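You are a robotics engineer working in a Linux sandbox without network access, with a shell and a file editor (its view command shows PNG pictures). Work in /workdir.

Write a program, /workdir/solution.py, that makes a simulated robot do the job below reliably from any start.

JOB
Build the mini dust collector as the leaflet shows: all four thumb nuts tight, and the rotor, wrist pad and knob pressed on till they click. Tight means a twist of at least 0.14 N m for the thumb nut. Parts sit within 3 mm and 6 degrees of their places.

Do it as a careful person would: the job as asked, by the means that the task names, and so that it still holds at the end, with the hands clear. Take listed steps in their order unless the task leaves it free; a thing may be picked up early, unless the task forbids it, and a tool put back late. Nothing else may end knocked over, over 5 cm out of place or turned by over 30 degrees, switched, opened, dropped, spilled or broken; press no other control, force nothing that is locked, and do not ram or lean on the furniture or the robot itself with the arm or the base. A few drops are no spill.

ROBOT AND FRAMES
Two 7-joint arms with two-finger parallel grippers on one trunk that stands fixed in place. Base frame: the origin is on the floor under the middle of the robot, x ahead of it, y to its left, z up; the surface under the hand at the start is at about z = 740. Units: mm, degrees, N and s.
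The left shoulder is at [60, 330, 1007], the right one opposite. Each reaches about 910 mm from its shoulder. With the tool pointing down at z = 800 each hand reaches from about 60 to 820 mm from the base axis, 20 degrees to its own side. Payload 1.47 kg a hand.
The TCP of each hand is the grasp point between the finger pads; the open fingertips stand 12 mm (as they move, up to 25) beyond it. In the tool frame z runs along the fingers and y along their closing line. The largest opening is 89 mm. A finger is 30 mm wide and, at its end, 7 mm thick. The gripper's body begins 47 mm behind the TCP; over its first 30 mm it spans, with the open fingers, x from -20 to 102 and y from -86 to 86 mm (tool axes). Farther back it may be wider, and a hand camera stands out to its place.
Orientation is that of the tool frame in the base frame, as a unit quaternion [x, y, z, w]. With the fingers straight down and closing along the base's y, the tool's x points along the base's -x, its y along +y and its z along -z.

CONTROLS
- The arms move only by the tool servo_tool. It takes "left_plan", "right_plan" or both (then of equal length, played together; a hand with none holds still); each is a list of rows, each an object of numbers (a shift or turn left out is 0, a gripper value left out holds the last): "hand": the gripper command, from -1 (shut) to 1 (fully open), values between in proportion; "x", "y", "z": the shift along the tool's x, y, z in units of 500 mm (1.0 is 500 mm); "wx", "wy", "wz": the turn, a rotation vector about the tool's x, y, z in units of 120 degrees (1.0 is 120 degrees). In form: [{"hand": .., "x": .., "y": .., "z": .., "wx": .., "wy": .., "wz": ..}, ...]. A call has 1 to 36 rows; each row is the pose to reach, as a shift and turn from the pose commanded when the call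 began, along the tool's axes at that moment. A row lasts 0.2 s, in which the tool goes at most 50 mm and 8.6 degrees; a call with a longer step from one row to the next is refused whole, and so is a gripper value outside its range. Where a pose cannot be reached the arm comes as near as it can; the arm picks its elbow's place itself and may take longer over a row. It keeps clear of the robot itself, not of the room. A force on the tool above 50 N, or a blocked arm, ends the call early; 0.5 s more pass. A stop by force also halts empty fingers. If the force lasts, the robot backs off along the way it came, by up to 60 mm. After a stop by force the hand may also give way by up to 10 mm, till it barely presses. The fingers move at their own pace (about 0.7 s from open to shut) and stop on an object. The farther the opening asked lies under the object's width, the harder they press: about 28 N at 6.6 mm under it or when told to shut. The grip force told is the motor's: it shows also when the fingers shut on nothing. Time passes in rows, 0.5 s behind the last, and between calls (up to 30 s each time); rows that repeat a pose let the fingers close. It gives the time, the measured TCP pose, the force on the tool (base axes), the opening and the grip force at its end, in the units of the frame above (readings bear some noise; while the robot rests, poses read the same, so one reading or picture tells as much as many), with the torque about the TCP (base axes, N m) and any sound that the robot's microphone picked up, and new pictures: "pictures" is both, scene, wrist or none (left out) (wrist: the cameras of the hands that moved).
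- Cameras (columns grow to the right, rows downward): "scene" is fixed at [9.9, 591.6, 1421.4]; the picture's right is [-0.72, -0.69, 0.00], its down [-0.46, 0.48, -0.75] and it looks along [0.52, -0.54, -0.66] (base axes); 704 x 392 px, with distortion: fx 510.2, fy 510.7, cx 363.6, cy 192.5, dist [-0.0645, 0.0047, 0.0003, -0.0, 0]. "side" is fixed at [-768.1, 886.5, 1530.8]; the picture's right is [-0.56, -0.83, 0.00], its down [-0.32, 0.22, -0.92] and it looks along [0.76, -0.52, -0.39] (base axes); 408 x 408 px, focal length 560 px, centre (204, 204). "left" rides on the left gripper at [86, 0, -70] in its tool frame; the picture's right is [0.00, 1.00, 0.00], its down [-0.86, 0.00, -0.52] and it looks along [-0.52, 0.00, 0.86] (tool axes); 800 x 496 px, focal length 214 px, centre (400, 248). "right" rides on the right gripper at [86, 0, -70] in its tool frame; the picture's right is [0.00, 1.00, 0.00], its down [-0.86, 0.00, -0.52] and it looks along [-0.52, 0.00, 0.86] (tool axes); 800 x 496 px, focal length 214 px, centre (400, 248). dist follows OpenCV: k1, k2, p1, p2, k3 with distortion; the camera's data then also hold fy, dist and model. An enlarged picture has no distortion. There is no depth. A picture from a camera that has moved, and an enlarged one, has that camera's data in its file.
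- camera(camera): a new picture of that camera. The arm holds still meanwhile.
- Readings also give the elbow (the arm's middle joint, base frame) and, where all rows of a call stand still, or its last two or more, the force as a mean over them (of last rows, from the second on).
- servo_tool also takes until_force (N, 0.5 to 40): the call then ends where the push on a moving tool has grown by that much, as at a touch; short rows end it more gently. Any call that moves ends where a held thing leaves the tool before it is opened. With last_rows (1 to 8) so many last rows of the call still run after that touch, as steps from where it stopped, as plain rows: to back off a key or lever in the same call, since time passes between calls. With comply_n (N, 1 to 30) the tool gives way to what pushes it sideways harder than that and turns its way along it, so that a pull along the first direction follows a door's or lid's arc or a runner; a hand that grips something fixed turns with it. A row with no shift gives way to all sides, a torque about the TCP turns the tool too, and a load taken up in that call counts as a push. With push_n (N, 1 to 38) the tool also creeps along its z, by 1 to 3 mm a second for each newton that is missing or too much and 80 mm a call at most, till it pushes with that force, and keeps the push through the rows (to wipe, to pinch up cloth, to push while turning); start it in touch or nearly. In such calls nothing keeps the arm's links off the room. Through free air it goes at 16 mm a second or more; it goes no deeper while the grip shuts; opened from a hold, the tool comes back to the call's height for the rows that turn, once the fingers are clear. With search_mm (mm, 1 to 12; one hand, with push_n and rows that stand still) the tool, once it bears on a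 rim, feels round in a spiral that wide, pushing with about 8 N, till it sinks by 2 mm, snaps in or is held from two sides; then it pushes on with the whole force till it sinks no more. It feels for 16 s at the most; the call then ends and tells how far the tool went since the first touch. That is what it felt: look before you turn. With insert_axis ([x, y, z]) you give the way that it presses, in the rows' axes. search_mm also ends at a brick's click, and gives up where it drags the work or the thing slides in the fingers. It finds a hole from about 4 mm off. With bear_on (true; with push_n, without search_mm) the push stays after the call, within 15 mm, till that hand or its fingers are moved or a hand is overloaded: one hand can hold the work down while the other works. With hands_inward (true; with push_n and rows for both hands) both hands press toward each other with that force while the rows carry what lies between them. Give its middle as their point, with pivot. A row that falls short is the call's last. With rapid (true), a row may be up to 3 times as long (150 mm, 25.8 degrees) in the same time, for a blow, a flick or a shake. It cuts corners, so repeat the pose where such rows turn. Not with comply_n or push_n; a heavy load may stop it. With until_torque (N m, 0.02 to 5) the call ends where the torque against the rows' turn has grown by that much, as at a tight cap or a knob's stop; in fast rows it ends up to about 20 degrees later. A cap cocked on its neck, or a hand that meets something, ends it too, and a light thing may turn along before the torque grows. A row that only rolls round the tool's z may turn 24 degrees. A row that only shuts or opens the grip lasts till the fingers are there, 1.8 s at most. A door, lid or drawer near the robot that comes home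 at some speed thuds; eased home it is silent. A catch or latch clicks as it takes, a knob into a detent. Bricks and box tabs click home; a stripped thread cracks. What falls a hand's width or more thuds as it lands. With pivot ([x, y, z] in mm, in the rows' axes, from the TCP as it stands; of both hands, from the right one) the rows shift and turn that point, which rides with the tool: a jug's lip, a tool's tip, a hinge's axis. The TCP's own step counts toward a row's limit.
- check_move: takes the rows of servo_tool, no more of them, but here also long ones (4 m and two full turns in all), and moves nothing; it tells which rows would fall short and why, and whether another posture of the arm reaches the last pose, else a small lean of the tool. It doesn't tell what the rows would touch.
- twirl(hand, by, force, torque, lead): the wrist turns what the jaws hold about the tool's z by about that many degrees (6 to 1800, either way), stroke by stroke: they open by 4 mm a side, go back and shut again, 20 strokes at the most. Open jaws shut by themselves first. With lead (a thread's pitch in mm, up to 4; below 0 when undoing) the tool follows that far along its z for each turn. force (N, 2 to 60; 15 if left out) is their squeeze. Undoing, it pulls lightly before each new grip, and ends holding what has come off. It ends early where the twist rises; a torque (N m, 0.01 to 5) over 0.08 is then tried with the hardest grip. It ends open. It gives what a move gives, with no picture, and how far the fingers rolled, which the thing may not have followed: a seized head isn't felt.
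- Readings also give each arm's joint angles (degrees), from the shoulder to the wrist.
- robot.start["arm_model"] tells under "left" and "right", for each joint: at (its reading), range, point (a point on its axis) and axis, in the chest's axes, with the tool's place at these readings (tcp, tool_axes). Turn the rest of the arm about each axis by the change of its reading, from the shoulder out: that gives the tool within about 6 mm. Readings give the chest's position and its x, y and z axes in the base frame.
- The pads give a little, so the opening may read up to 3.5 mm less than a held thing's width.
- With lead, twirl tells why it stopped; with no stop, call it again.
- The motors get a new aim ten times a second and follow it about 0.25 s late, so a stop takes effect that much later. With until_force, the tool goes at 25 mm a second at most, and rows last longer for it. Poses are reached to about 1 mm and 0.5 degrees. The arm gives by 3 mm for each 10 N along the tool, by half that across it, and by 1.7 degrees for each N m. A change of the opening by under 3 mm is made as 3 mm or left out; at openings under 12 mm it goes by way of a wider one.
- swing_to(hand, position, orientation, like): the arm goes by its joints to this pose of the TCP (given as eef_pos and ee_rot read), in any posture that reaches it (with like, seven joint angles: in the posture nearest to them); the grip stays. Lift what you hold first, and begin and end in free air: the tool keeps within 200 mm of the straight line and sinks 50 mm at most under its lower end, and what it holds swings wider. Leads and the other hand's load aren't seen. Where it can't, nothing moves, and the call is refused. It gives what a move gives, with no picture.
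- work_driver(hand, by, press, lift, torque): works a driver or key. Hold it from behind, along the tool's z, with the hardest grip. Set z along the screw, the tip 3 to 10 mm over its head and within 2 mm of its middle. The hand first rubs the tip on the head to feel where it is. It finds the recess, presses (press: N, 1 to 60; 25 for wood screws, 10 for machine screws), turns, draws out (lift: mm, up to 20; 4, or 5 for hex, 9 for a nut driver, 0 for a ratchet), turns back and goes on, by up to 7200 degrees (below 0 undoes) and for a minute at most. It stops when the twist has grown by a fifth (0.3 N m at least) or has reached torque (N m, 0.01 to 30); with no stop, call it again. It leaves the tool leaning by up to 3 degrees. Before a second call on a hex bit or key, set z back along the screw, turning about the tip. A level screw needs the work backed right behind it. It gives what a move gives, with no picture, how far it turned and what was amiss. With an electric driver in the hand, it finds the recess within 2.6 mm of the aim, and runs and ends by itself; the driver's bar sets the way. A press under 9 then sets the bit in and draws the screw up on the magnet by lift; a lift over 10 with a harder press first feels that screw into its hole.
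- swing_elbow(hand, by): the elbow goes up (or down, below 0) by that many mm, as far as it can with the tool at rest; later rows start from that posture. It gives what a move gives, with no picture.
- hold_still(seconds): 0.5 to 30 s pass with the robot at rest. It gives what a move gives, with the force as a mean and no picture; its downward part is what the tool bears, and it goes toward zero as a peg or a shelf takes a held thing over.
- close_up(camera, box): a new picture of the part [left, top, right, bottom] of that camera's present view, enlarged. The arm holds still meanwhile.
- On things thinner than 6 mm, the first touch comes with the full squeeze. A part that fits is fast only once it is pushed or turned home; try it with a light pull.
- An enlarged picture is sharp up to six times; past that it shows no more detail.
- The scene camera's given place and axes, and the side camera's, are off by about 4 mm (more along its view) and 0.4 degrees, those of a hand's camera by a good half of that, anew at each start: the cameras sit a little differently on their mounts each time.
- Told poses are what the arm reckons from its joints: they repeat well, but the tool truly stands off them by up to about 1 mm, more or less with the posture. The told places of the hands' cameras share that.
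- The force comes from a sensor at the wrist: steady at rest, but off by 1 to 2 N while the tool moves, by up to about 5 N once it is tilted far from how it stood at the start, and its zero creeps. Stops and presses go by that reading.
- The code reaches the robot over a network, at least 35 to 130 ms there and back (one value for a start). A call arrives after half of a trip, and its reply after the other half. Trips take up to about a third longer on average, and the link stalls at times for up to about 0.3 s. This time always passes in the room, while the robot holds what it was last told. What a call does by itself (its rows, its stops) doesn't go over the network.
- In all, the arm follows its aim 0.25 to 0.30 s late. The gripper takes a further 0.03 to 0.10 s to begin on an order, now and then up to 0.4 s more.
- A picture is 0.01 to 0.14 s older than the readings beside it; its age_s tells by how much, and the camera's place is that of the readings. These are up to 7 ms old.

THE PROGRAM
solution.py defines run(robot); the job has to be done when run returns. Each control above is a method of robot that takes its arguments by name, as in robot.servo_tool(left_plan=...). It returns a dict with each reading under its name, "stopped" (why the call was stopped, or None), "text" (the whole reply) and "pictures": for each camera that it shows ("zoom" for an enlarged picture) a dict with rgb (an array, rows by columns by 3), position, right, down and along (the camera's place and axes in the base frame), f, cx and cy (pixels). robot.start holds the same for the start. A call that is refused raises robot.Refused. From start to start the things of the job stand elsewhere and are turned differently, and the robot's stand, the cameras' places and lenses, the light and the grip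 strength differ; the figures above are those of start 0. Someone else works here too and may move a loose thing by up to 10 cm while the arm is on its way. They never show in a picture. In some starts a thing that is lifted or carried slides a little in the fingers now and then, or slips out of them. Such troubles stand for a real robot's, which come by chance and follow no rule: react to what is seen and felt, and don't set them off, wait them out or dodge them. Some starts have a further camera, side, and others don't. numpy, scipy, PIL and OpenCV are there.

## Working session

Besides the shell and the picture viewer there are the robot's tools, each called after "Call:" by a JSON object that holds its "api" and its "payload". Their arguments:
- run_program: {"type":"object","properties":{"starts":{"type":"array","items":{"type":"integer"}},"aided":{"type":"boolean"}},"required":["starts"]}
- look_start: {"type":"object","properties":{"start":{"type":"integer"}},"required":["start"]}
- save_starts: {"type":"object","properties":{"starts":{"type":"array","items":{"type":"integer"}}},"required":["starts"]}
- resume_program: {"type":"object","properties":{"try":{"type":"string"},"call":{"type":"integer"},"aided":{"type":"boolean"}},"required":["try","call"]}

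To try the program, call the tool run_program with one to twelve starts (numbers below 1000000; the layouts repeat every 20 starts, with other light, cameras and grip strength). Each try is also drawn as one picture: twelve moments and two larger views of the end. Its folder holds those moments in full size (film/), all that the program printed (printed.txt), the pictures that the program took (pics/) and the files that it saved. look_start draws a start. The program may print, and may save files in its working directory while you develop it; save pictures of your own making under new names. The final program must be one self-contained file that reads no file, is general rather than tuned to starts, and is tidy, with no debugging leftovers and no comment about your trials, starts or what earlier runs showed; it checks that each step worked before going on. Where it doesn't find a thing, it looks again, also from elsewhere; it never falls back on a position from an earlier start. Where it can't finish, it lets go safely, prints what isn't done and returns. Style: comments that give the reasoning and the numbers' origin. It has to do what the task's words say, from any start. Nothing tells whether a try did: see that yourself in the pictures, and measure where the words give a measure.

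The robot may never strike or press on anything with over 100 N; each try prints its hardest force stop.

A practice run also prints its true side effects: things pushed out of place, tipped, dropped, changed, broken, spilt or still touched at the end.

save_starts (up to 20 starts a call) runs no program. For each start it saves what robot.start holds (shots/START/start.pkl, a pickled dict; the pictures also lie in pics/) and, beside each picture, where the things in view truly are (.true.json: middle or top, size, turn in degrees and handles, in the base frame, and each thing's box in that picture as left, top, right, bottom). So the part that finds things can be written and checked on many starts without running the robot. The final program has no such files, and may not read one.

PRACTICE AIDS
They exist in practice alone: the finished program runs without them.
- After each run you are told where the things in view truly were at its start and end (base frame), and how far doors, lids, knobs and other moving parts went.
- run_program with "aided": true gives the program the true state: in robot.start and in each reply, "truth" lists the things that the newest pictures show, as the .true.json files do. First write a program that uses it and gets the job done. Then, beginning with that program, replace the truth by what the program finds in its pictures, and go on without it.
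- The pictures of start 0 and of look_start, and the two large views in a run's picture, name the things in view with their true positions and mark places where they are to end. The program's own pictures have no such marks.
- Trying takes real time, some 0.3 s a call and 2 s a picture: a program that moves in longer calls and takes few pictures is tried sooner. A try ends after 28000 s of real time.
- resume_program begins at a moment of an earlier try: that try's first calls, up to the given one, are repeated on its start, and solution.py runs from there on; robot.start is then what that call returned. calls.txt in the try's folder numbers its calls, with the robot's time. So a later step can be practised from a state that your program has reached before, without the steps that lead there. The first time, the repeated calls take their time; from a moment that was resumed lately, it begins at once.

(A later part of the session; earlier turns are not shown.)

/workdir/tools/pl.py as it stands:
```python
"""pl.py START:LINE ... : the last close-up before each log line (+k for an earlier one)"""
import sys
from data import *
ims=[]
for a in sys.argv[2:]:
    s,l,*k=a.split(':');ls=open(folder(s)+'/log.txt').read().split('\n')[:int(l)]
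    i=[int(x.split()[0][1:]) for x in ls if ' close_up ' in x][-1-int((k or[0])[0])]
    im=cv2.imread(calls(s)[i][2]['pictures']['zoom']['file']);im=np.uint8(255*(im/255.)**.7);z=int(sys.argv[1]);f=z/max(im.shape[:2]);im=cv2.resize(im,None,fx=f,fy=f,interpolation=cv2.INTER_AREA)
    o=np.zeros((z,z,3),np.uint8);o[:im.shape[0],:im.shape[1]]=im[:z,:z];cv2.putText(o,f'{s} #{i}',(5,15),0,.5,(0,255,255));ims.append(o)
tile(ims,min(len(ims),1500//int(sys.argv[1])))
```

```bash
cd /workdir && cat src/70_plan.py
```

```text
# ---------------------------------------------------------------- steps, grasps and plans

FASTENED = ("nut", "rotor", "knob", "pad")


def in_line(pose):
    """Whether a pose on a seat is within the job's 3 mm and 6 degrees, with some to spare."""
    return norm(pose[:2, 3]) < 2.5 and tilt_of(pose) < 5


class Step:
    """A part goes onto a host, a part that is there before it.

    seat is the place of its foot in the host's axes. Counted up from the seat, mouth is the
    height at which it would land if it missed, and it has gone on once it is below inside.
    Let go, it must lie below resting. pitch is the most that the hand may lean on it.
    """

    def __init__(self, name, kind, host, seat, mouth, inside, pitch):
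        self.name, self.kind, self.host, self.seat = name, kind, host, shift(*seat)
        self.mouth, self.inside, self.pitch = mouth, inside, pitch
        self.seats = [self.seat @ turn(z=yaw) for yaw in range(0, 360, SYMMETRY[kind] or 15)]
        # A damper is let go halfway down its stud, clear of the base's lips, and slides home.
        self.release = 20 if kind == "damper" else 0
        self.resting = inside if kind in FASTENED else 2.5

    def height(self, pose):
        """How high a part's foot is, from its pose on the seat; a box's at its highest side."""
        half = SHAPES[self.kind].size / 2 * bool(SYMMETRY[self.kind])
        return pose[2, 3] + np.abs(pose[2, :2] * half[:2]).max()

    def has(self, pose):
        """Whether a part with this pose on the seat is plainly in its place."""
        return in_line(pose) and -4 < self.height(pose) < self.resting - 0.5


STEPS = [
    *[Step(f"damper {n}", "damper", "base", (*stud, 12), 42, 28, 45)
      for n, stud in enumerate(STUDS, 1)],
    Step("fan frame", "frame", "base", (0, FAN_Y, 24), 30, 3, 16),
    *[Step(f"thumb nut {n}", "nut", "base", (*stud, 44), 10, 8, 0)
      for n, stud in enumerate(STUDS, 1)],
    Step("rotor", "rotor", "frame", (0, 0, 4), 16, 9, 0),
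    Step("cover", "cover", "base", (0, 0, 9), 7, 3, 8),
    Step("filter", "filter", "cover", (0, FAN_Y, 55), 16, 3, 16),
    Step("grille", "grille", "cover", (0, FAN_Y, 68), 3, 2, 16),
    Step("knob", "knob", "cover", (48, -64, 71), 9, 6, 0),
    Step("wrist pad", "pad", "cover", (-18, -64, 71.7), 6.3, 4.5, 0),
]


def all_round(width):
    return [(yaw, width) for yaw in range(0, 180, 15)]


# For each part: the point between the pads, how far the fingertips reach past it, and the
# closing lines (as turns from the part's y) with the part's width along each.
GRIPS = {
    "base": ((0, -58.8, 17), 5, [(90, 67)]),
    "damper": ((0, 0, 6), 4, all_round(16)),
    "frame": ((0, 0, 10), 5, all_round(25)),
    "nut": ((0, 0, 10), 6, all_round(22)),
    "rotor": ((0, 0, 22), 5.5, all_round(34)),
    "cover": ((0, -63.75, 64), 7, [(0, 57.5)]),
    "filter": ((0, 0, 8.5), 4.5, [(90, 12)]),
    "grille": ((0, 0, 10), 5, [(90, 12), (0, 28)]),
    "knob": ((0, 0, 8), 5, all_round(24)),
    "pad": ((0, 0, 8), 5, [(0, 30), (90, 84)]),
}
# Let go at these tilts, about half of those at which they would topple, parts rock upright.
ROCKING = {"damper": 30, "nut": 15, "knob": 30, "pad": 30}
# A hand that leans farther than this brings its wrist too near the table.
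WIDEST_SLANT = 60


class Grasp:
    """A way to hold a part; tool is the hand's pose in the part's axes.

    The pads lie an offset along the tool's x beside the part's point. Unless the grasp is exact,
    the part may turn any way as the fingers shut. The costs here and in the plans only rank the
    choices: a plain grip from above costs about 1, and so does each thing that makes it less sure.
    """

    def __init__(self, point, width, yaw, overlap, pitch, offset, roll=0, exact=True):
        self.point, self.width, self.overlap = point, width, overlap
        self.pitch, self.offset, self.exact = pitch, offset, exact
        self.tool = (down(point, yaw, pitch) @ turn(z=roll)
                     @ shift(-offset, 0, overlap - fingertip(width)))
        self.cost = ((abs(pitch) + abs(roll)) / 25 + abs(offset) / 7 + max(0, 5 - overlap) / 2
                     + width / 30 + 9 * (not exact))

    def suits(self, pitch):
        return self.exact and abs(self.pitch) <= pitch and (pitch > 0 or self.offset == 0)


@lru_cache(maxsize=None)
def grasps_of(kind):
    (point, overlap, lines), shape, grasps = GRIPS[kind], SHAPES[kind], []
    lines = [(yaw + half, width) for yaw, width in lines for half in (0, 180)]
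    if kind in ROCKING:
        # A fallen part is taken aslant, with a corner of the pads.
        ways = list(itertools.product((overlap, 3), steps(180, 15), (0, 5, -5, 9, -9, 11, -11)))
        ways += itertools.product([0], (120, -120), (9, -9, 11, -11))
        # In a cranny it is taken by what stands over a mat's top, or by its two faces.
        ways += [(height - MAT_HEIGHT - 1.5, pitch, offset) for offset in (0, 9, -9)
                 for height, pitch in ((point[2], 0), (shape.size[2] - point[2], 180))]
        grasps = [Grasp(shape.middle, shape.size[2], yaw, depth, 90, offset, roll)
                  for yaw, _ in lines for depth in (3, -1) for offset in (0, 9, -9)
                  for roll in 90 * BOTH]
    else:
        # The fingers' lower corner must stay off the part's own spokes, blades or plate.
        ways = [(overlap - 15 * abs(np.sin(np.radians(pitch))), pitch, 0) for pitch in steps(24, 8)]
    grasps += [Grasp(point, width, yaw, *way) for way in ways for yaw, width in lines]
    return sorted(grasps, key=lambda grasp: grasp.cost)


def pinches(thing):
    """Ways to get a small part out of a corner anyhow: grasps, with a level pose to lay them on."""
    points, middle = apply(thing.pose, thing.shape.surface), thing.shape.middle
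    grasps = [Grasp(middle, round(np.ptp(points @ turn(z=yaw)[:3, 1])), yaw, *way, exact=False)
              for yaw in range(0, 360, 15)
              for way in itertools.product((3, 0), steps(30, 30), steps(12, 6))]
    return [(grasp, shift(*thing.middle - middle)) for grasp in grasps]


@lru_cache(maxsize=None)
def hand_surface(*gaps):
    shapes = [WRIST, *(hand_shape(round(min(gap, WIDEST))) for gap in gaps)]
    return np.vstack([shape.surface for shape in shapes])


def room(relief, tool, width):
    """How far the fingers can open at a pose, and a cost that grows as the room gets tight."""
    for cost, spare, margin in ((0, 14, 6), (0.5, 12, 2), (1.5, 7, 1)):
        if relief.headroom(apply(tool, hand_surface(width, width + spare)), margin) > 0.7:
            return cost, min(width + spare, WIDEST)
    return np.inf, min(width + 7, WIDEST)


class Pick:
    """A grasp on a part where it lies; pose is the part's pose that the grasp is laid on."""

    def __init__(self, arm, thing, pose, grasp, opening, cost):
        self.arm, self.thing, self.pose, self.grasp = arm, thing, pose, grasp
        self.tool, self.opening, self.cost = pose @ grasp.tool, opening, cost


def ways_to_take(thing):
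    """All the grasps on a thing, each with the thing's pose that it is laid on."""
    poses = [thing.pose]
    if not SYMMETRY[thing.kind]:
        # Of a round part's equal poses, take the one whose y is level.
        poses = [shift(*thing.pose[:3, 3]) @ turn(z=bearing(thing.pose[:3, 2]))
                 @ turn(y=tilt_of(thing.pose))]
    if thing.kind == "damper":
        # Its two ends are alike.
        poses.append(poses[0] @ about(thing.shape.middle, turn(y=180)))
    ways = list(itertools.product(grasps_of(thing.kind), poses))
    return ways + pinches(thing) if thing.kind in SMALL else ways


def picks(scene, arms, thing):
    """The good ways to pick a thing up, the best first. The first arm is a little preferred."""
    relief, found, least = scene.relief(thing), [], np.inf
    failed = [pick for pick in scene.failed_picks
              if norm(apply(pick.pose, thing.shape.middle) - thing.middle) < 15]
    # A part that seems to lie a little in the ground, or over it, shows where the ground is.
    sunk = -relief.headroom(apply(thing.pose, thing.shape.surface), 0)
    sunk = sunk if -4.5 < sunk < 1.5 else 0
    for grasp, pose in ways_to_take(thing):
        # A fallen part may need a dear grasp to be stood up again.
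        if grasp.cost > least + 1.5 and (tilt_of(thing.pose) < 60 or not grasp.exact):
            continue
        tool = pose @ grasp.tool
        mapped = raised(tool, sunk)
        lean, slant = np.degrees(np.arcsin(abs(tool[2, 1]) * 0.999)), 180 - tilt_of(tool)
        tips = apply(mapped, grid(15 * BOTH, grasp.width / 2 * BOTH, [fingertip(grasp.width)]))
        if slant > WIDEST_SLANT + 2 or relief.headroom(tips, 0) < 0:
            continue
        strains = [arm.strain(tool) + 0.3 * rank + 0.7 * sum(pick.arm is arm for pick in failed)
                   for rank, arm in enumerate(arms)]
        if min(strains) == np.inf:
            continue
        tight, opening = room(relief, mapped, grasp.width)
        cost = grasp.cost + tight + lean / 15 + slant / 40
        # What has failed is not tried again the same way.
        cost += sum(abs(tool[:3, 1] @ pick.tool[:3, 1]) > 0.9 for pick in failed)
        cost += sum(apart(tool, pick.tool) < 10 for pick in failed)
        least = min(least, cost + min(strains))
        found += [Pick(arm, thing, pose, grasp, opening, cost + strain)
                  for arm, strain in zip(arms, strains) if cost + strain < np.inf]
    return sorted(found, key=lambda pick: pick.cost)


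def best_seat(scene, relief, arm, step, grasp):
    """The cost and the turn with which an arm best sets a part in, if it holds it so."""
    host, best = scene.of_kind(step.host)[0].pose, (np.inf, None)
    for seat in step.seats:
        tool = raised(host @ seat @ grasp.tool, step.release)
        cost = arm.strain(tool) + abs(arm.roll(tool)) / 200
        if cost < best[0]:
            cost += room(relief, tool, grasp.width)[0]
        if cost < best[0]:
            best = (cost, seat)
    return best


def plan_fitting(scene, step, choices, pitch):
    """The best pick after which a part can go straight into its place, and its seat; or None."""
    relief, best = scene.relief(choices[0].thing), (np.inf, None)
    for pick in [pick for pick in choices if pick.grasp.suits(pitch)][:150]:
        if pick.cost < best[0]:
            cost, seat = best_seat(scene, relief, pick.arm, step, pick.grasp)
            if pick.cost + cost < best[0]:
                best = (pick.cost + cost, (pick, seat))
    return best[1]


def can_turn_over(relief, arm, spot):
    """Whether an arm could lean far enough at a spot to turn over a knob that lay on its head."""
    pose = shift(*spot) @ about(SHAPES["knob"].middle, turn(y=180))
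    return any(arm.strain(pose @ grasp.tool) < 0.5
               and room(relief, pose @ grasp.tool, grasp.width)[0] == 0
               for grasp in grasps_of("knob") if grasp.overlap == 0)


def free_spots(scene, thing, arms):
    """A choice of flat free places for a thing, most of them near, that all these arms reach."""
    taken = np.zeros(MAP_SIZE, np.uint8)
    for other in scene.others(thing):
        paint(taken, apply(other.pose, other.shape.corners), 1)
    # A part that is gripped from outside needs room for the open fingers.
    radius = thing.shape.radius
    space = np.minimum(cv2.distanceTransform(1 - taken, cv2.DIST_L2, 5), scene.inland - 30)
    roomy = space > max(radius + 12, 44)
    spots = []
    for ground, height in ((scene.bare, TABLE), (scene.mats, TABLE + MAT_HEIGHT)):
        flat = cv2.distanceTransform(ground, cv2.DIST_L2, 5) > radius + 14
        spots += [np.append(MAP_CORNER + 20 * cell, height)
                  for cell in np.argwhere((flat & roomy)[::20, ::20])]
    # Pointing down, a hand reaches about 715 mm from under its shoulder; with ease, 675 mm.
    easy, far = ([spot for spot in spots
                  if all(320 < norm((spot - arm.shoulder)[:2]) < reach for arm in arms)]
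                 for reach in (675, 705))
    spots = sorted(easy or far, key=lambda spot: norm(spot - thing.middle))
    spots, relief = spots[:30:5] + spots[30:300:30], scene.relief(thing)
    if tilt_of(thing.pose) > 150:
        return [spot for spot in spots if can_turn_over(relief, arms[0], spot)] or spots
    return spots


def stances_of(thing, grasp):
    """How a held part may be turned when it is put down, with the costs, the cheapest first."""
    stances = []
    for pitch in {np.clip(grasp.pitch, *WIDEST_SLANT * BOTH), *steps(WIDEST_SLANT, 15)}:
        stance = down((0, 0, 0), 0, pitch) @ inv(grasp.tool)
        tilt, height = round(tilt_of(stance)), np.ptp(apply(stance, thing.shape.corners)[:, 2])
        # On its side or head it needs another go, but it's in the open or half turned over.
        cost = tilt / 15 if tilt <= ROCKING.get(thing.kind, 0) or tilt in (90, 105, 180) else np.inf
        cost += 6 * (tilt > max(60, tilt_of(thing.pose) - 30))
        # A mere pinch leaves the part lying as it did.
        cost += tilt_of(thing.pose) / 10 * (not grasp.exact)
        if height < thing.shape.size[2] + 25:
            centred = shift(*-apply(stance, thing.shape.middle)) @ stance
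            stances.append((cost + abs(pitch) / 100, centred))
    return sorted(stances, key=lambda entry: entry[0])


def best_rest(relief, pick, spots, limit):
    """The cost and the hand's pose for putting a picked part down, if it's under a limit."""
    arm, thing, grasp, best = pick.arm, pick.thing, pick.grasp, (limit, None)
    stances, opened = stances_of(thing, grasp), hand_surface(grasp.width, grasp.width + 12)
    for (cost, stance), spot, yaw in itertools.product(stances, spots, range(0, 360, 20)):
        cost += norm(spot - thing.middle) / 400
        if cost >= best[0]:
            continue
        pose = shift(*spot) @ turn(z=yaw) @ stance
        hand = raised(pose, spot[2] - apply(pose, thing.shape.surface)[:, 2].min()) @ grasp.tool
        cost += arm.strain(hand) + abs(arm.roll(hand)) / 300
        if tilt_of(stance) > 60:
            # For the next go it had best point across the arm, and not the way it did.
            cost += abs(pose[:2, 2] @ unit((spot - arm.shoulder)[:2]))
            cost += 1 + pose[:2, 2] @ thing.pose[:2, 2]
        if cost < best[0]:
            # A hand that leans far may have to let go a little above the ground.
            fall = max(0, 1 - relief.headroom(apply(hand, opened), 6))
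            if fall < 4 and cost + fall / 2 < best[0]:
                best = (cost + fall / 2, raised(hand, fall))
    return best


def plan_shifting(scene, choices, takers):
    """The best pick and resting pose to stand a part where one of the takers gets a plain grip."""
    thing = choices[0].thing
    relief, best, tried = scene.relief(thing), (np.inf, None), set()
    spots = {arm: free_spots(scene, thing, [arm] if arm in takers else [arm, takers[0]])
             for arm in {pick.arm for pick in choices}}
    for pick in choices:
        alike = (pick.arm, pick.grasp.pitch, pick.grasp.offset, pick.grasp.cost)
        if pick.cost < best[0] and alike not in tried:
            tried.add(alike)
            cost, rest = best_rest(relief, pick, spots[pick.arm], best[0] - pick.cost)
            if rest is not None:
                best = (pick.cost + cost, (pick, rest))
    return best[1]


def plan_clearing(scene, arms, step, choices):
    """A pick and resting pose that bring a step's part to hand, or clear what hems it in."""
    parts = scene.loose(step.kind)
    part, plain = parts[0], grasps_of(step.kind)[0]
    relief = Relief(scene.mats, [thing for thing in scene.things if thing not in parts])
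    takers = [arm for arm in arms if best_seat(scene, relief, arm, step, plain)[0] < np.inf]
    if not takers:
        raise Trouble("its place is out of reach")
    beside = [other for other in scene.others(part) if not other.built_in and other.kind in GRIPS
              and norm(other.middle - part.middle) < other.shape.radius + part.shape.radius + 30]
    beside.sort(key=lambda other: norm(other.middle - part.middle) - other.shape.radius)
    for found in itertools.chain(choices, (picks(scene, arms, other) for other in beside)):
        plan = found and plan_shifting(scene, found, takers)
        if plan:
            return plan
    raise Trouble("there is no way to pick it up")


def plan_stroke(scene, arm, point):
    """Where a wrist stroke over a point begins, and how far it may turn clear of the leaflet."""
    relief, best, run = scene.relief(), [], []
    for roll in steps(STROKE_END, 12)[::-1]:
        pose = down(point, arm.outward(point) + 180 + roll)
        run = run + [pose] if leeway(relief, apply(pose, WRIST.surface)) > 0 else []
        best = max(best, run, key=len)
    if len(best) < 5:
        raise Trouble("there is no room to turn the hand")
    return best[0], 12 * (len(best) - 1)


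def plan_press(scene, arm, point):
    """An easy pose straight over a point: the middle of a stroke."""
    wound, sweep = plan_stroke(scene, arm, point)
    return wound @ turn(z=sweep / 2)


def plan_pull(scene, arms):
    """How to slide the base so that its studs are in reach, best of the arm beside the nuts."""
    base, nuts = scene.of_kind("base")[0], scene.of_kind("nut")
    beside = min(arms, key=lambda arm: sum(norm(nut.middle - arm.shoulder) for nut in nuts))
    relief, rim = scene.relief(base), apply(base.pose, rectangle(70 * BOTH, 92.5 * BOTH, 3)[:, :3])
    studs = apply(base.pose, np.column_stack([STUDS, [75] * 4]))
    best = (np.inf, np.zeros(3))
    for heading in steps(40, 5):
        for length in range(0, 170, 10):
            way = apply(turn(z=heading), (-length, 0, 0))
            if length and (relief.headroom(rim + way, 6) < 0
                           or scene.inland[cells_of(rim + way)].min() < 15):
                break
            strains = [min(arm.strain_over(stud) + 2 * (arm is not beside) for arm in arms)
                       for stud in studs + way]
            cost = length / 100 + np.minimum(strains, 50).sum()
            if cost < best[0]:
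                best = (cost, way)
    return best[1]
```

```bash
cd /workdir && cat src/50_scene.py src/60_motion.py
```

```text
# ---------------------------------------------------------------- what is on the table

TABLE = 740.0
# The map covers all that the arms can reach, and the leaflet, in cells of 1 mm.
MAP_CORNER, MAP_SIZE = np.array([150, -850]), np.array([950, 1600])


class Thing:
    """A part or the leaflet. It is measured once close pictures have borne out its pose."""

    def __init__(self, kind, pose):
        self.kind, self.shape, self.pose = kind, SHAPES[kind], pose
        self.built_in = self.measured = False

    @property
    def middle(self):
        return apply(self.pose, self.shape.middle)


def disc(radius):
    return cv2.getStructuringElement(cv2.MORPH_ELLIPSE, (2 * round(radius) + 1,) * 2)


def cells_of(points):
    return tuple(np.clip(np.round(points[:, :2] - MAP_CORNER), 0, MAP_SIZE - 1).astype(int).T)


def paint(image, points, value):
    """Fill the hull of some points on the map."""
    corners = np.round(np.asarray(points)[:, 1::-1] - MAP_CORNER[::-1]).astype(np.int32)
    cv2.fillConvexPoly(image, cv2.convexHull(corners), value)


class Relief:
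    """A map of heights over the table, to keep the hands clear of things."""

    def __init__(self, mats, things):
        heights = np.uint8(mats * MAT_HEIGHT)
        bodies = [apply(thing.pose, b.points + b.rounding * np.sign(b.points - b.middle))
                  for thing in things for b in thing.shape.solids]
        for points in sorted(bodies, key=lambda p: p[:, 2].max()):
            paint(heights, points, int(np.clip(round(points[:, 2].max() - TABLE), 0, 255)))
        self.widened = {0: heights}

    def heights_of(self, points, margin=0):
        """How far each point is above everything that lies within a margin of it sideways."""
        if margin not in self.widened:
            self.widened[margin] = cv2.dilate(self.widened[0], disc(margin))
        return points[:, 2] - TABLE - self.widened[margin][cells_of(points)]

    def headroom(self, points, margin):
        return self.heights_of(points, margin).min()


class Scene:
    """The things, and maps of the mats, of the bare table and of the distance from its edge."""

    def __init__(self):
        self.things = []
        self.mats = np.zeros(MAP_SIZE, np.uint8)
        self.bare = np.zeros(MAP_SIZE, np.uint8)
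        self.inland = np.zeros(MAP_SIZE)
        # Picks that failed, finds that a close look didn't bear out, and parts that were aloft.
        self.failed_picks, self.doubted, self.perched = [], [], []

    def of_kind(self, kind):
        return [thing for thing in self.things if thing.kind == kind]

    def loose(self, kind):
        return [thing for thing in self.of_kind(kind) if not thing.built_in]

    def others(self, than):
        return [thing for thing in self.things if thing is not than]

    @property
    def work(self):
        """The part by which the assembly is found: the base, and later the cover that hides it."""
        return next(thing for kind in ("cover", "base") for thing in self.of_kind(kind)
                    if thing.built_in)

    def move_work(self, pose):
        motion = pose @ inv(self.work.pose)
        for thing in self.things:
            if thing.built_in:
                thing.pose = motion @ thing.pose

    def lies_on_work(self, thing):
        place = apply(inv(self.work.pose), thing.middle)
        return (np.abs(place[:2]) < self.work.shape.size[:2] / 2).all()

    def may_lie(self, part, pose):
        """A part can't lie where its twin does, nor mostly inside the table or the assembly."""
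        twins = [thing for thing in self.others(part) if thing.kind == part.kind]
        solid = Relief(self.mats, [thing for thing in self.things if thing.built_in])
        return (all(norm(apply(pose, part.shape.middle) - twin.middle) > 8 for twin in twins)
                and np.median(solid.heights_of(apply(pose, part.shape.surface))) > -5)

    def relief(self, without=None):
        return Relief(self.mats, self.others(without))


# ---------------------------------------------------------------- moving among the things

# Someone may have moved a loose thing, so an empty hand stays above the tallest (the cover,
# 80 mm). A load stays just above the flat ones (26 mm): it has less far to fall.
EMPTY_HEIGHT, CARRY_HEIGHT = TABLE + 88, TABLE + 29


def leeway(relief, points):
    """How much room moving points have beyond what the arm's lag and the map's errors need."""
    return relief.headroom(points, 14) - 12


def upright(arm, pose):
    """A strongly pitched hand is straightened to travel, which keeps the wrist from flipping."""
    if tilt_of(pose) > 152:
        return pose
    under_wrist = (*apply(pose, (0, 0, -WRIST_BEHIND))[:2], pose[2, 3])
    return min((down(point, yaw_of(pose)) for point in (pose[:3, 3], under_wrist)),
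               key=lambda each: arm.posture(raised(each, 60))[2])


def routes(arm, goal):
    """Ways to a goal: turning all along, or turning at one spot. A load may also take a detour."""
    start = arm.aim
    first, last = upright(arm, start), upright(arm, goal)
    halfway = (start[:3, 3] + goal[:3, 3]) / 2
    spots = [None, start[:3, 3], goal[:3, 3], halfway - [120, 0, 0], halfway - [240, 0, 0]]
    if arm.load:
        spots += [*(halfway + circle(90, 0, count=6)[1:]),
                  *(goal[:3, 3] + circle(110, 0, count=10)[1:])]
    for point in spots:
        turning = [] if point is None else [shift(*point - p[:3, 3]) @ p for p in (first, last)]
        poses = [start]
        for stop in (first, *turning, last, goal):
            if not np.allclose(stop, poses[-1]):
                poses += arm.path(stop, 22, poses[-1] if len(poses) > 1 else None)
        yield poses


def lifted(relief, poses, points, loaded):
    """A route at the heights at which the hand's points pass over the things."""
    heights = []
    for pose in poses:
        placed = apply(pose, points)
        spare = min(leeway(relief, placed),
                    placed[:, 2].min() - (CARRY_HEIGHT if loaded else EMPTY_HEIGHT))
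        heights.append(pose[2, 3] - (spare if loaded else min(spare, 0)))
    # The arm cuts corners, so it rises a step early and sinks a step late.
    return [raised(pose, max(heights[max(i - 1, 0):i + 2]) - pose[2, 3])
            for i, pose in enumerate(poses)]


def route_cost(scene, relief, arm, poses):
    """Low and short is good; passing a limit of the arm outweighs both."""
    cost = max(pose[2, 3] for pose in poses) + len(poses)
    cost += 30 * max(arm.posture(pose)[2] for pose in poses)
    if arm.load:
        # The farther a load could fall, the farther it is kept from the table's edge.
        track = np.array([apply(pose @ arm.hold, arm.load.shape.middle) for pose in poses])
        falls = relief.heights_of(track)
        cost += (falls / 10 + np.maximum(0, 50 + falls - scene.inland[cells_of(track)]) / 2).sum()
        # Nor does it pass over things that it could fall into, unless the cover is on them.
        for thing in scene.others(arm.load):
            if not (thing.built_in and scene.work.kind == "cover"):
                depth = thing.shape.radius - norm((track - thing.middle)[:, :2], axis=1)
                cost += np.maximum(0, depth).sum() / (1 if thing.kind == "frame" else 6)
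    return cost


def in_one_row(first, middle, last):
    """Whether two steps run nearly straight on and are together within a row's reach."""
    joined = inv(first) @ last
    return (norm(joined[:3, 3]) < 48 and norm(rotvec(joined)) < 8
            and unit((last - middle)[:3, 3]) @ unit((middle - first)[:3, 3]) > 0.9)


def travel(scene, arm, goal, gap=None):
    """Take a hand to the free air over a pose. A load goes at half the speed of an empty hand."""
    # A small round part goes at half of that again: if it fell, it would roll on at that speed.
    stride = 12 if arm.load and arm.load.kind in SMALL else 25
    relief, points = scene.relief(arm.load), arm.surface(arm.gap)
    if gap is not None:
        points = np.vstack([points, hand_shape(round(gap)).surface])
    route = min((lifted(relief, poses, points, bool(arm.load)) for poses in routes(arm, goal)),
                key=lambda poses: route_cost(scene, relief, arm, poses))
    # The fingers move sooner than the arm does, so they wait till the hand has risen clear.
    if gap is not None and abs(gap - arm.gap) > 5 and leeway(relief, apply(arm.aim, points)) < -5:
        arm.move(route[0])
    rows = [arm.aim]
    for pose in route:
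        for row in between(rows[-1], pose, stride):
            if len(rows) > 1 and not arm.load and in_one_row(*rows[-2:], row):
                rows.pop()
            rows.append(row)
    arm.follow(rows[1:] + rows[-1:], gap)


# How far from the vertical a close look may come, and the hand's pitch for it. The first is
# plain; the others serve near the ends of the arm's reach.
SIGHT_LINES = ((18, 0), (30, -10), (45, -22), (5, 20))


def viewpoints(scene, arm, point, radius):
    """Two poses side by side whose camera sees round a point past the fingers, and their cost."""
    relief, points = scene.relief(), arm.surface(WIDEST)
    # From 175 mm the fingers stay above the cover. The two lines of sight meet at 36 degrees.
    distance = max(175, 2.1 * radius)
    choices = []
    for yaw, (slant, pitch) in itertools.product(range(0, 360, 20), SIGHT_LINES):
        eyes = apply(shift(*point) @ turn(z=yaw) @ turn(y=-slant),
                     distance * grid([0], 0.33 * BOTH, [1]))
        poses = [down(eye, yaw, pitch) @ shift(*-TOLD_MOUNT[:3, 3]) for eye in eyes]
        cost = sum(map(arm.strain, poses)) + abs(pitch) / 6
        if np.isfinite(cost):
            choices.append((cost + abs(arm.roll(poses[0]) - arm.roll(arm.aim)) / 200, poses))
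    for cost, poses in sorted(choices, key=lambda choice: choice[0]):
        if all(leeway(relief, apply(pose, points)) > 0 for pose in poses):
            return cost, sorted(poses, key=lambda pose: norm((pose - arm.aim)[:3, 3]))
    return np.inf, []
```

```bash
cd /workdir && cat tools/at.py && sed -n '/^def fingertip/,/^WRIST/p' src/20_shapes.py src/40_arm.py && sed -n '/"filter":/,/"knob":/p' src/20_shapes.py; export PYTHONPATH=$PYTHONPATH:tools; python tools/pl.py 800 291:1456 291:1459 294:1472 294:1475; sed -n 1450,1460p runs/024_start291/log.txt | cut -c1-160
```

```text
"""scene_at(start, line): scene and arms of an aided run at a log line, from its surveys and the truth"""
from data import *
from ev import tpose
class R0:
    def __init__(s,r): s.start=r
def scene_at(s,line):
    L=calls(s);M=mounts(s,L);ls=open(folder(s)+'/log.txt').read().split('\n')[:line];num=lambda x:int(x.split()[0][1:])
    cams=[num(x) for x in ls if re.match(r'#\d+ camera (left|right)',x)];n=max(num(x) for x in ls if x.startswith('#'))
    sc=Scene();S0=Survey([view(L,M,i) for i in cams[:6]]);S=Survey([view(L,M,i) for i in cams[-6:]]);S0.map_ground(sc);S.map_ground(sc)
    sc.things=S0.find(sc,'leaflet',[],1)
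    T=next(L[j][2]['truth'] for j in range(n,-1,-1) if isinstance(L[j][2],dict) and sum(t['name'] in KIND for t in L[j][2].get('truth') or [])>=16)
    for t in T:
        if t['name'] in KIND:
            th=Thing(KIND[t['name']],tpose(t));th.pose=th.pose@about(th.shape.middle,turn(x=t['tilt']));th.measured=True;sc.things.append(th)
    b=sc.of_kind('base')[0];b.built_in=True
    for st in STEPS:
        for th in sc.loose(st.kind):
            if sc.of_kind(st.host)[0].built_in and norm((sc.of_kind(st.host)[0].pose@st.seat)[:3,3]+th.shape.middle*[0,0,1]-th.middle)<4: th.built_in=True;th.pose=shift(*th.middle)@turn(z=yaw_of(th.pose))@shift(*-th.shape.middle)
    link=Link(R0(L[0][2]));link.readings=next(L[j][2] for j in range(n,-1,-1) if isinstance(L[j][2],dict) and 'left_eef_pos' in L[j][2])
    arms=[Arm(link,h) for h in('left','right')]
    for a in arms: a.side_room=((MAP_CORNER[1]+np.flatnonzero(sc.inland.any(0)))*a.sign+10).max(initial=SIDE_ROOM)
    zooms=[num(x) for x in ls if ' close_up ' in x]
    return sc,arms,S,lambda k=2:[view(L,M,i) for i in zooms[-k:][:2]]
def draw(sc,pts=(),out='/workdir/pics/a.png'):
    h=sc.relief().widened[0];im=np.dstack([np.minimum(255,h.astype(int)*6),np.minimum(255,h.astype(int)*2)+0,60*(sc.inland>0)+40*sc.bare]).astype(np.uint8)
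    for P,c in pts:
        for p in P: cv2.circle(im,(int(p[1]-MAP_CORNER[1]),int(p[0]-MAP_CORNER[0])),3,c,-1)
    im=im[::-1,::-1][150:-120,250:-150];cv2.imwrite(out,im);return im
def fingertip(gap):
    """How far the fingertips stand beyond the TCP: they swing on links 55 mm long."""
    return np.sqrt(55 ** 2 - (gap / 2 - 8.94) ** 2) - 30.4


@lru_cache(maxsize=None)
def hand_shape(gap):
    """The gripper at an opening, in the tool frame, as measured with the hand cameras."""
    y, z = gap / 2, fingertip(gap)
    solids = [box((-24, 24.6), 58 * BOTH, (-80, -47.2))]
    lines = [[(24.67, -14, -47.08), (24.67, 14, -47.08)]]
    for s in BOTH:
        link = [(y + 4, z - 44), (y + 19, z - 44), (y + 34, z - 66), (y + 4, z - 66)]
        solids += [box(15.8 * BOTH, (s * y, s * (y + 6.9)), (z - 48, z), 1.5),
                   box(8 * BOTH, (s * (y + 7), s * (y + 13.9)), (z - 48, z - 10)),
                   Body([(x, s * a, b) for x in (-14, 14) for a, b in link]),
                   box(8 * BOTH, (s * 20, s * min(88, y + 60)), (-80, z - 64))]
        edges = [[(16.1, 6.95, -6), (16.1, 6.95, -17)], [(14.9, 2.9, -0.96), (14.9, 5.6, -0.96)],
                 [(8.1, 13.93, -16), (8.1, 13.93, -26)], [(10, 0.03, -1.12), (-10, 0.03, -1.12)],
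                 [(-14.44, 0.03, -7), (-14.44, 0.03, -37)]]
        if gap < 50:
            edges.append([(8.37, 20.5, -46.96), (8.37, 26.5, -52.96)])
        lines += list((np.array(edges) + [0, y, z]) * [1, s, 1])
    return Shape(marks=[chain(line, 1) for line in lines], fillers=solids)



# What lies behind the gripper: its housing, the camera and the wrist.
WRIST = Shape(fillers=[box(38 * BOTH, 62 * BOTH, (-150, -80)), drum(50, (-300, -150)),
    "filter": Shape(marks=[rectangle((6 * s, 52 * s), 52 * BOTH, 13) for s in BOTH],
                    fillers=[*FILTER_WALLS, box(6 * BOTH, 56 * BOTH, (0, 13)),
                             box(56 * BOTH, 56 * BOTH, (0, 3))],
                    skins=[box(56 * BOTH, 56 * BOTH, (0, 13), 0.3)]),
    "grille": Shape([box(56 * BOTH, 56 * BOTH, (0, 3)), box(6 * BOTH, 14 * BOTH, (2, 16), 1)],
                    [rectangle((7.1 * s, 51 * s), 51 * BOTH, 3) for s in BOTH] + [SLAT_EDGES]),
    "knob": Shape([drum(12.2, (0, 16), rounding=1.5)], [ring(8.4, 16)], soles=[ring(3.3, 0)]),
TRUE filter [502.0, -167.0, 746.0] y90.0 t0 [740.0, 753.0]
>> fit filter   cpu204
>> scan filter cpu204
#978 1936.8s l n16 p [330.3, 531.0, 1002.0] y-23.5 t0.2 q123 F [0.0, -1.5, -0.2] T [0.2, 0.0, 0.0] gap 88.9 0.0
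#979 1941.5s r n20 g89 p [430.6, -158.6, 882.0] y100.0 t0.3 q102 F [0.0, -0.1, 0.0] T [0.0, -0.01, -0.02] gap 88.4 0.1
#980 1942.3s r n1 g89 p [430.5, -158.6, 881.9] y100.0 t0.1 q102 F [0.1, -0.1, -0.1] T [0.02, 0.01, -0.01] gap 88.4 0.0
#981 close_up right [211, 80, 436, 305]
#982 1944.2s r n6 g89 p [565.5, -135.4, 877.0] y100.0 t0.3 q110 F [0.2, -0.4, -0.1] T [0.04, 0.02, -0.01] gap 88.4 0.0
#983 close_up right [355, 82, 581, 308]
   locate filter [ 501.51 -167.49  739.27] y89.6 t0.0 moved 1.5 s0.85 R[ 0.   0.  89.6]
!! TROUBLE fit there is no way to pick it up
```

View /workdir/pics/a.png

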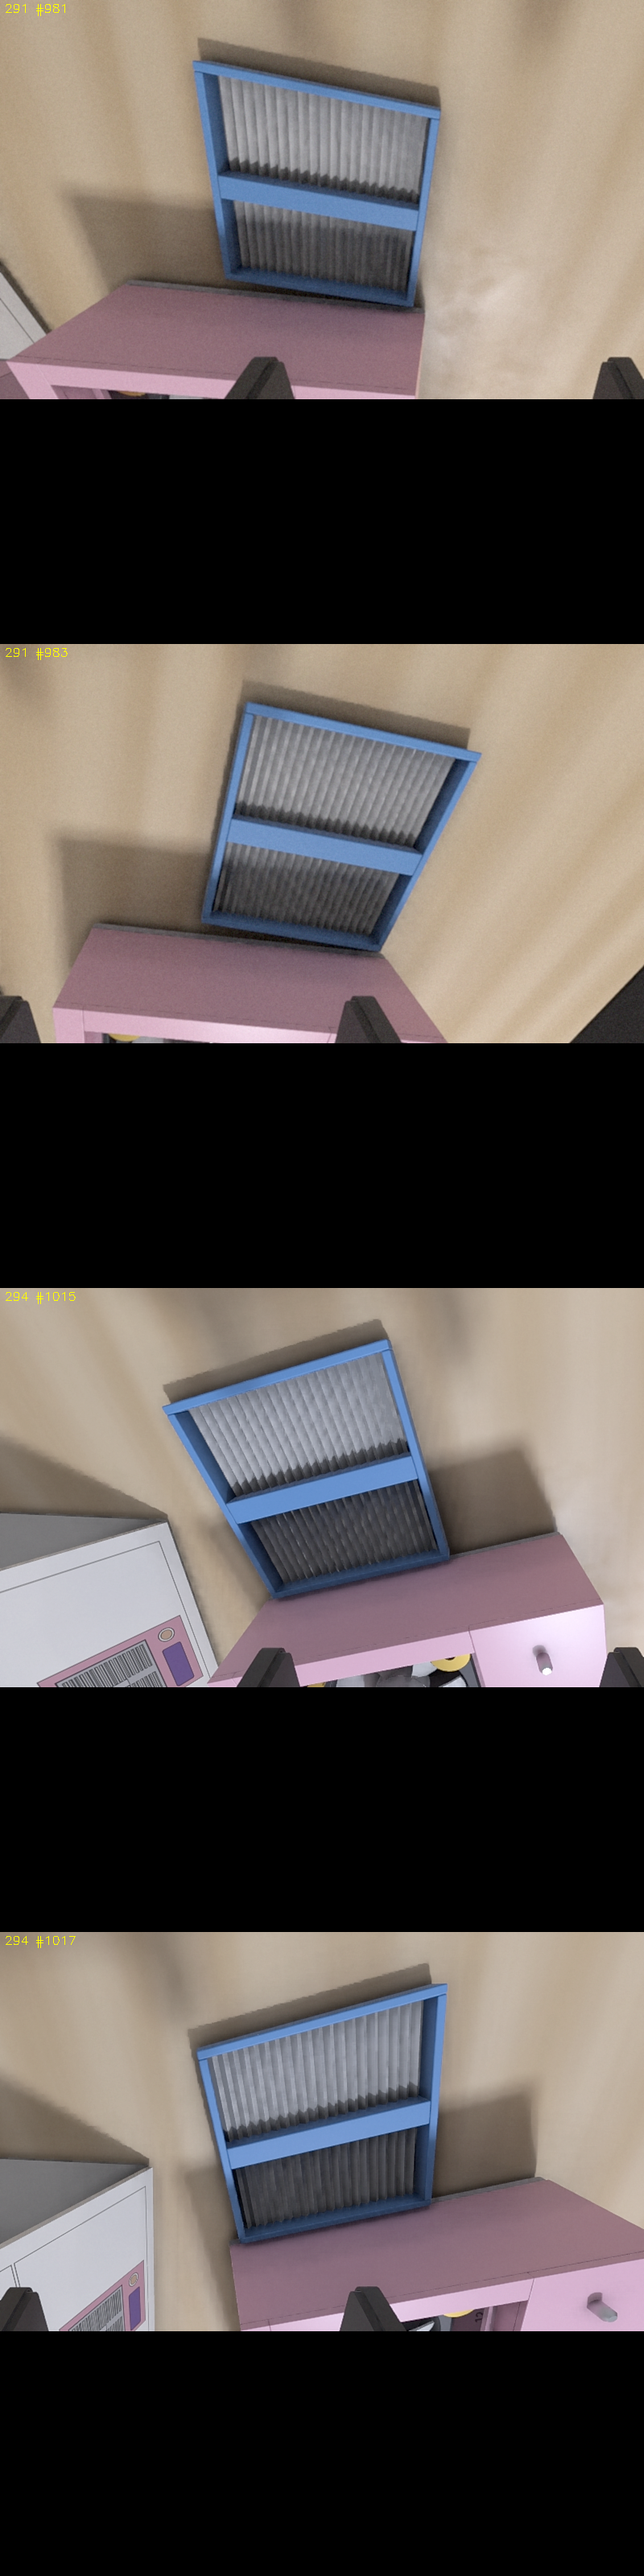

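```bash
cd /workdir && export PYTHONPATH=$PYTHONPATH:tools; cat tools/slips.py | head -30; timeout 100 python -u tools/slips.py 2>&1 | tail -40 | cut -c1-200; grep -h -i -E 'left the tool|slip|lost' runs/020_*/printed.txt | cut -c1-120
```

```text
import glob,re,sys
for f in sorted(glob.glob(f'/workdir/runs/{sys.argv[1]}_*/log.txt')):
    L=open(f).read().split('\n')
    for i,l in enumerate(L):
        if l.startswith('#') and 'left the tool' in l or 'TROUBLE' in l and 'slipped' in l:
            j=max(k for k in range(i) if L[k].startswith('>> take_hold'))
            g=[k for k in range(j,i) if L[k].startswith('#') and re.search(r' n\d g(0|1\d) ',L[k])] or [j]
            p=lambda s:re.search(r' p (\[.*?\])',s)[1] if ' p [' in s else ''
            print(f.split('/')[3],i+1,L[j].split()[2],L[g[-1]].split()[1],p(L[g[-1]]),'->',l.split()[1],p(l),*re.findall(r' n\d+ |row \d+',l))
Traceback (most recent call last):
  File "/workdir/tools/slips.py", line 2, in <module>
    for f in sorted(glob.glob(f'/workdir/runs/{sys.argv[1]}_*/log.txt')):
                                               ~~~~~~~~^^^
IndexError: list index out of range
fan frame: the left arm was stopped: stopped in row 18 (left hand): the held thing left the tool; the commanded pose is 
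thumb nut 1: the left arm was stopped: stopped in row 11 (left hand): the held thing left the tool; the commanded pose i
thumb nut 4: the left arm was stopped: stopped in row 6 (left hand): the held thing left the tool; the commanded pose is
thumb nut 2: the left arm was stopped: stopped in row 5 (left hand): the held thing left the tool; the commanded pose is
grille: the right arm was stopped: stopped in row 13 (right hand): the held thing left the tool; the commanded pose is n
filter: the right arm was stopped: stopped in row 19 (right hand): the held thing left the tool; the commanded pose is n
grille: the right arm was stopped: stopped in row 20 (right hand): the held thing left the tool; the commanded pose is n
knob: the left arm was stopped: stopped in row 5 (left hand): the held thing left the tool; the commanded pose is now th
```

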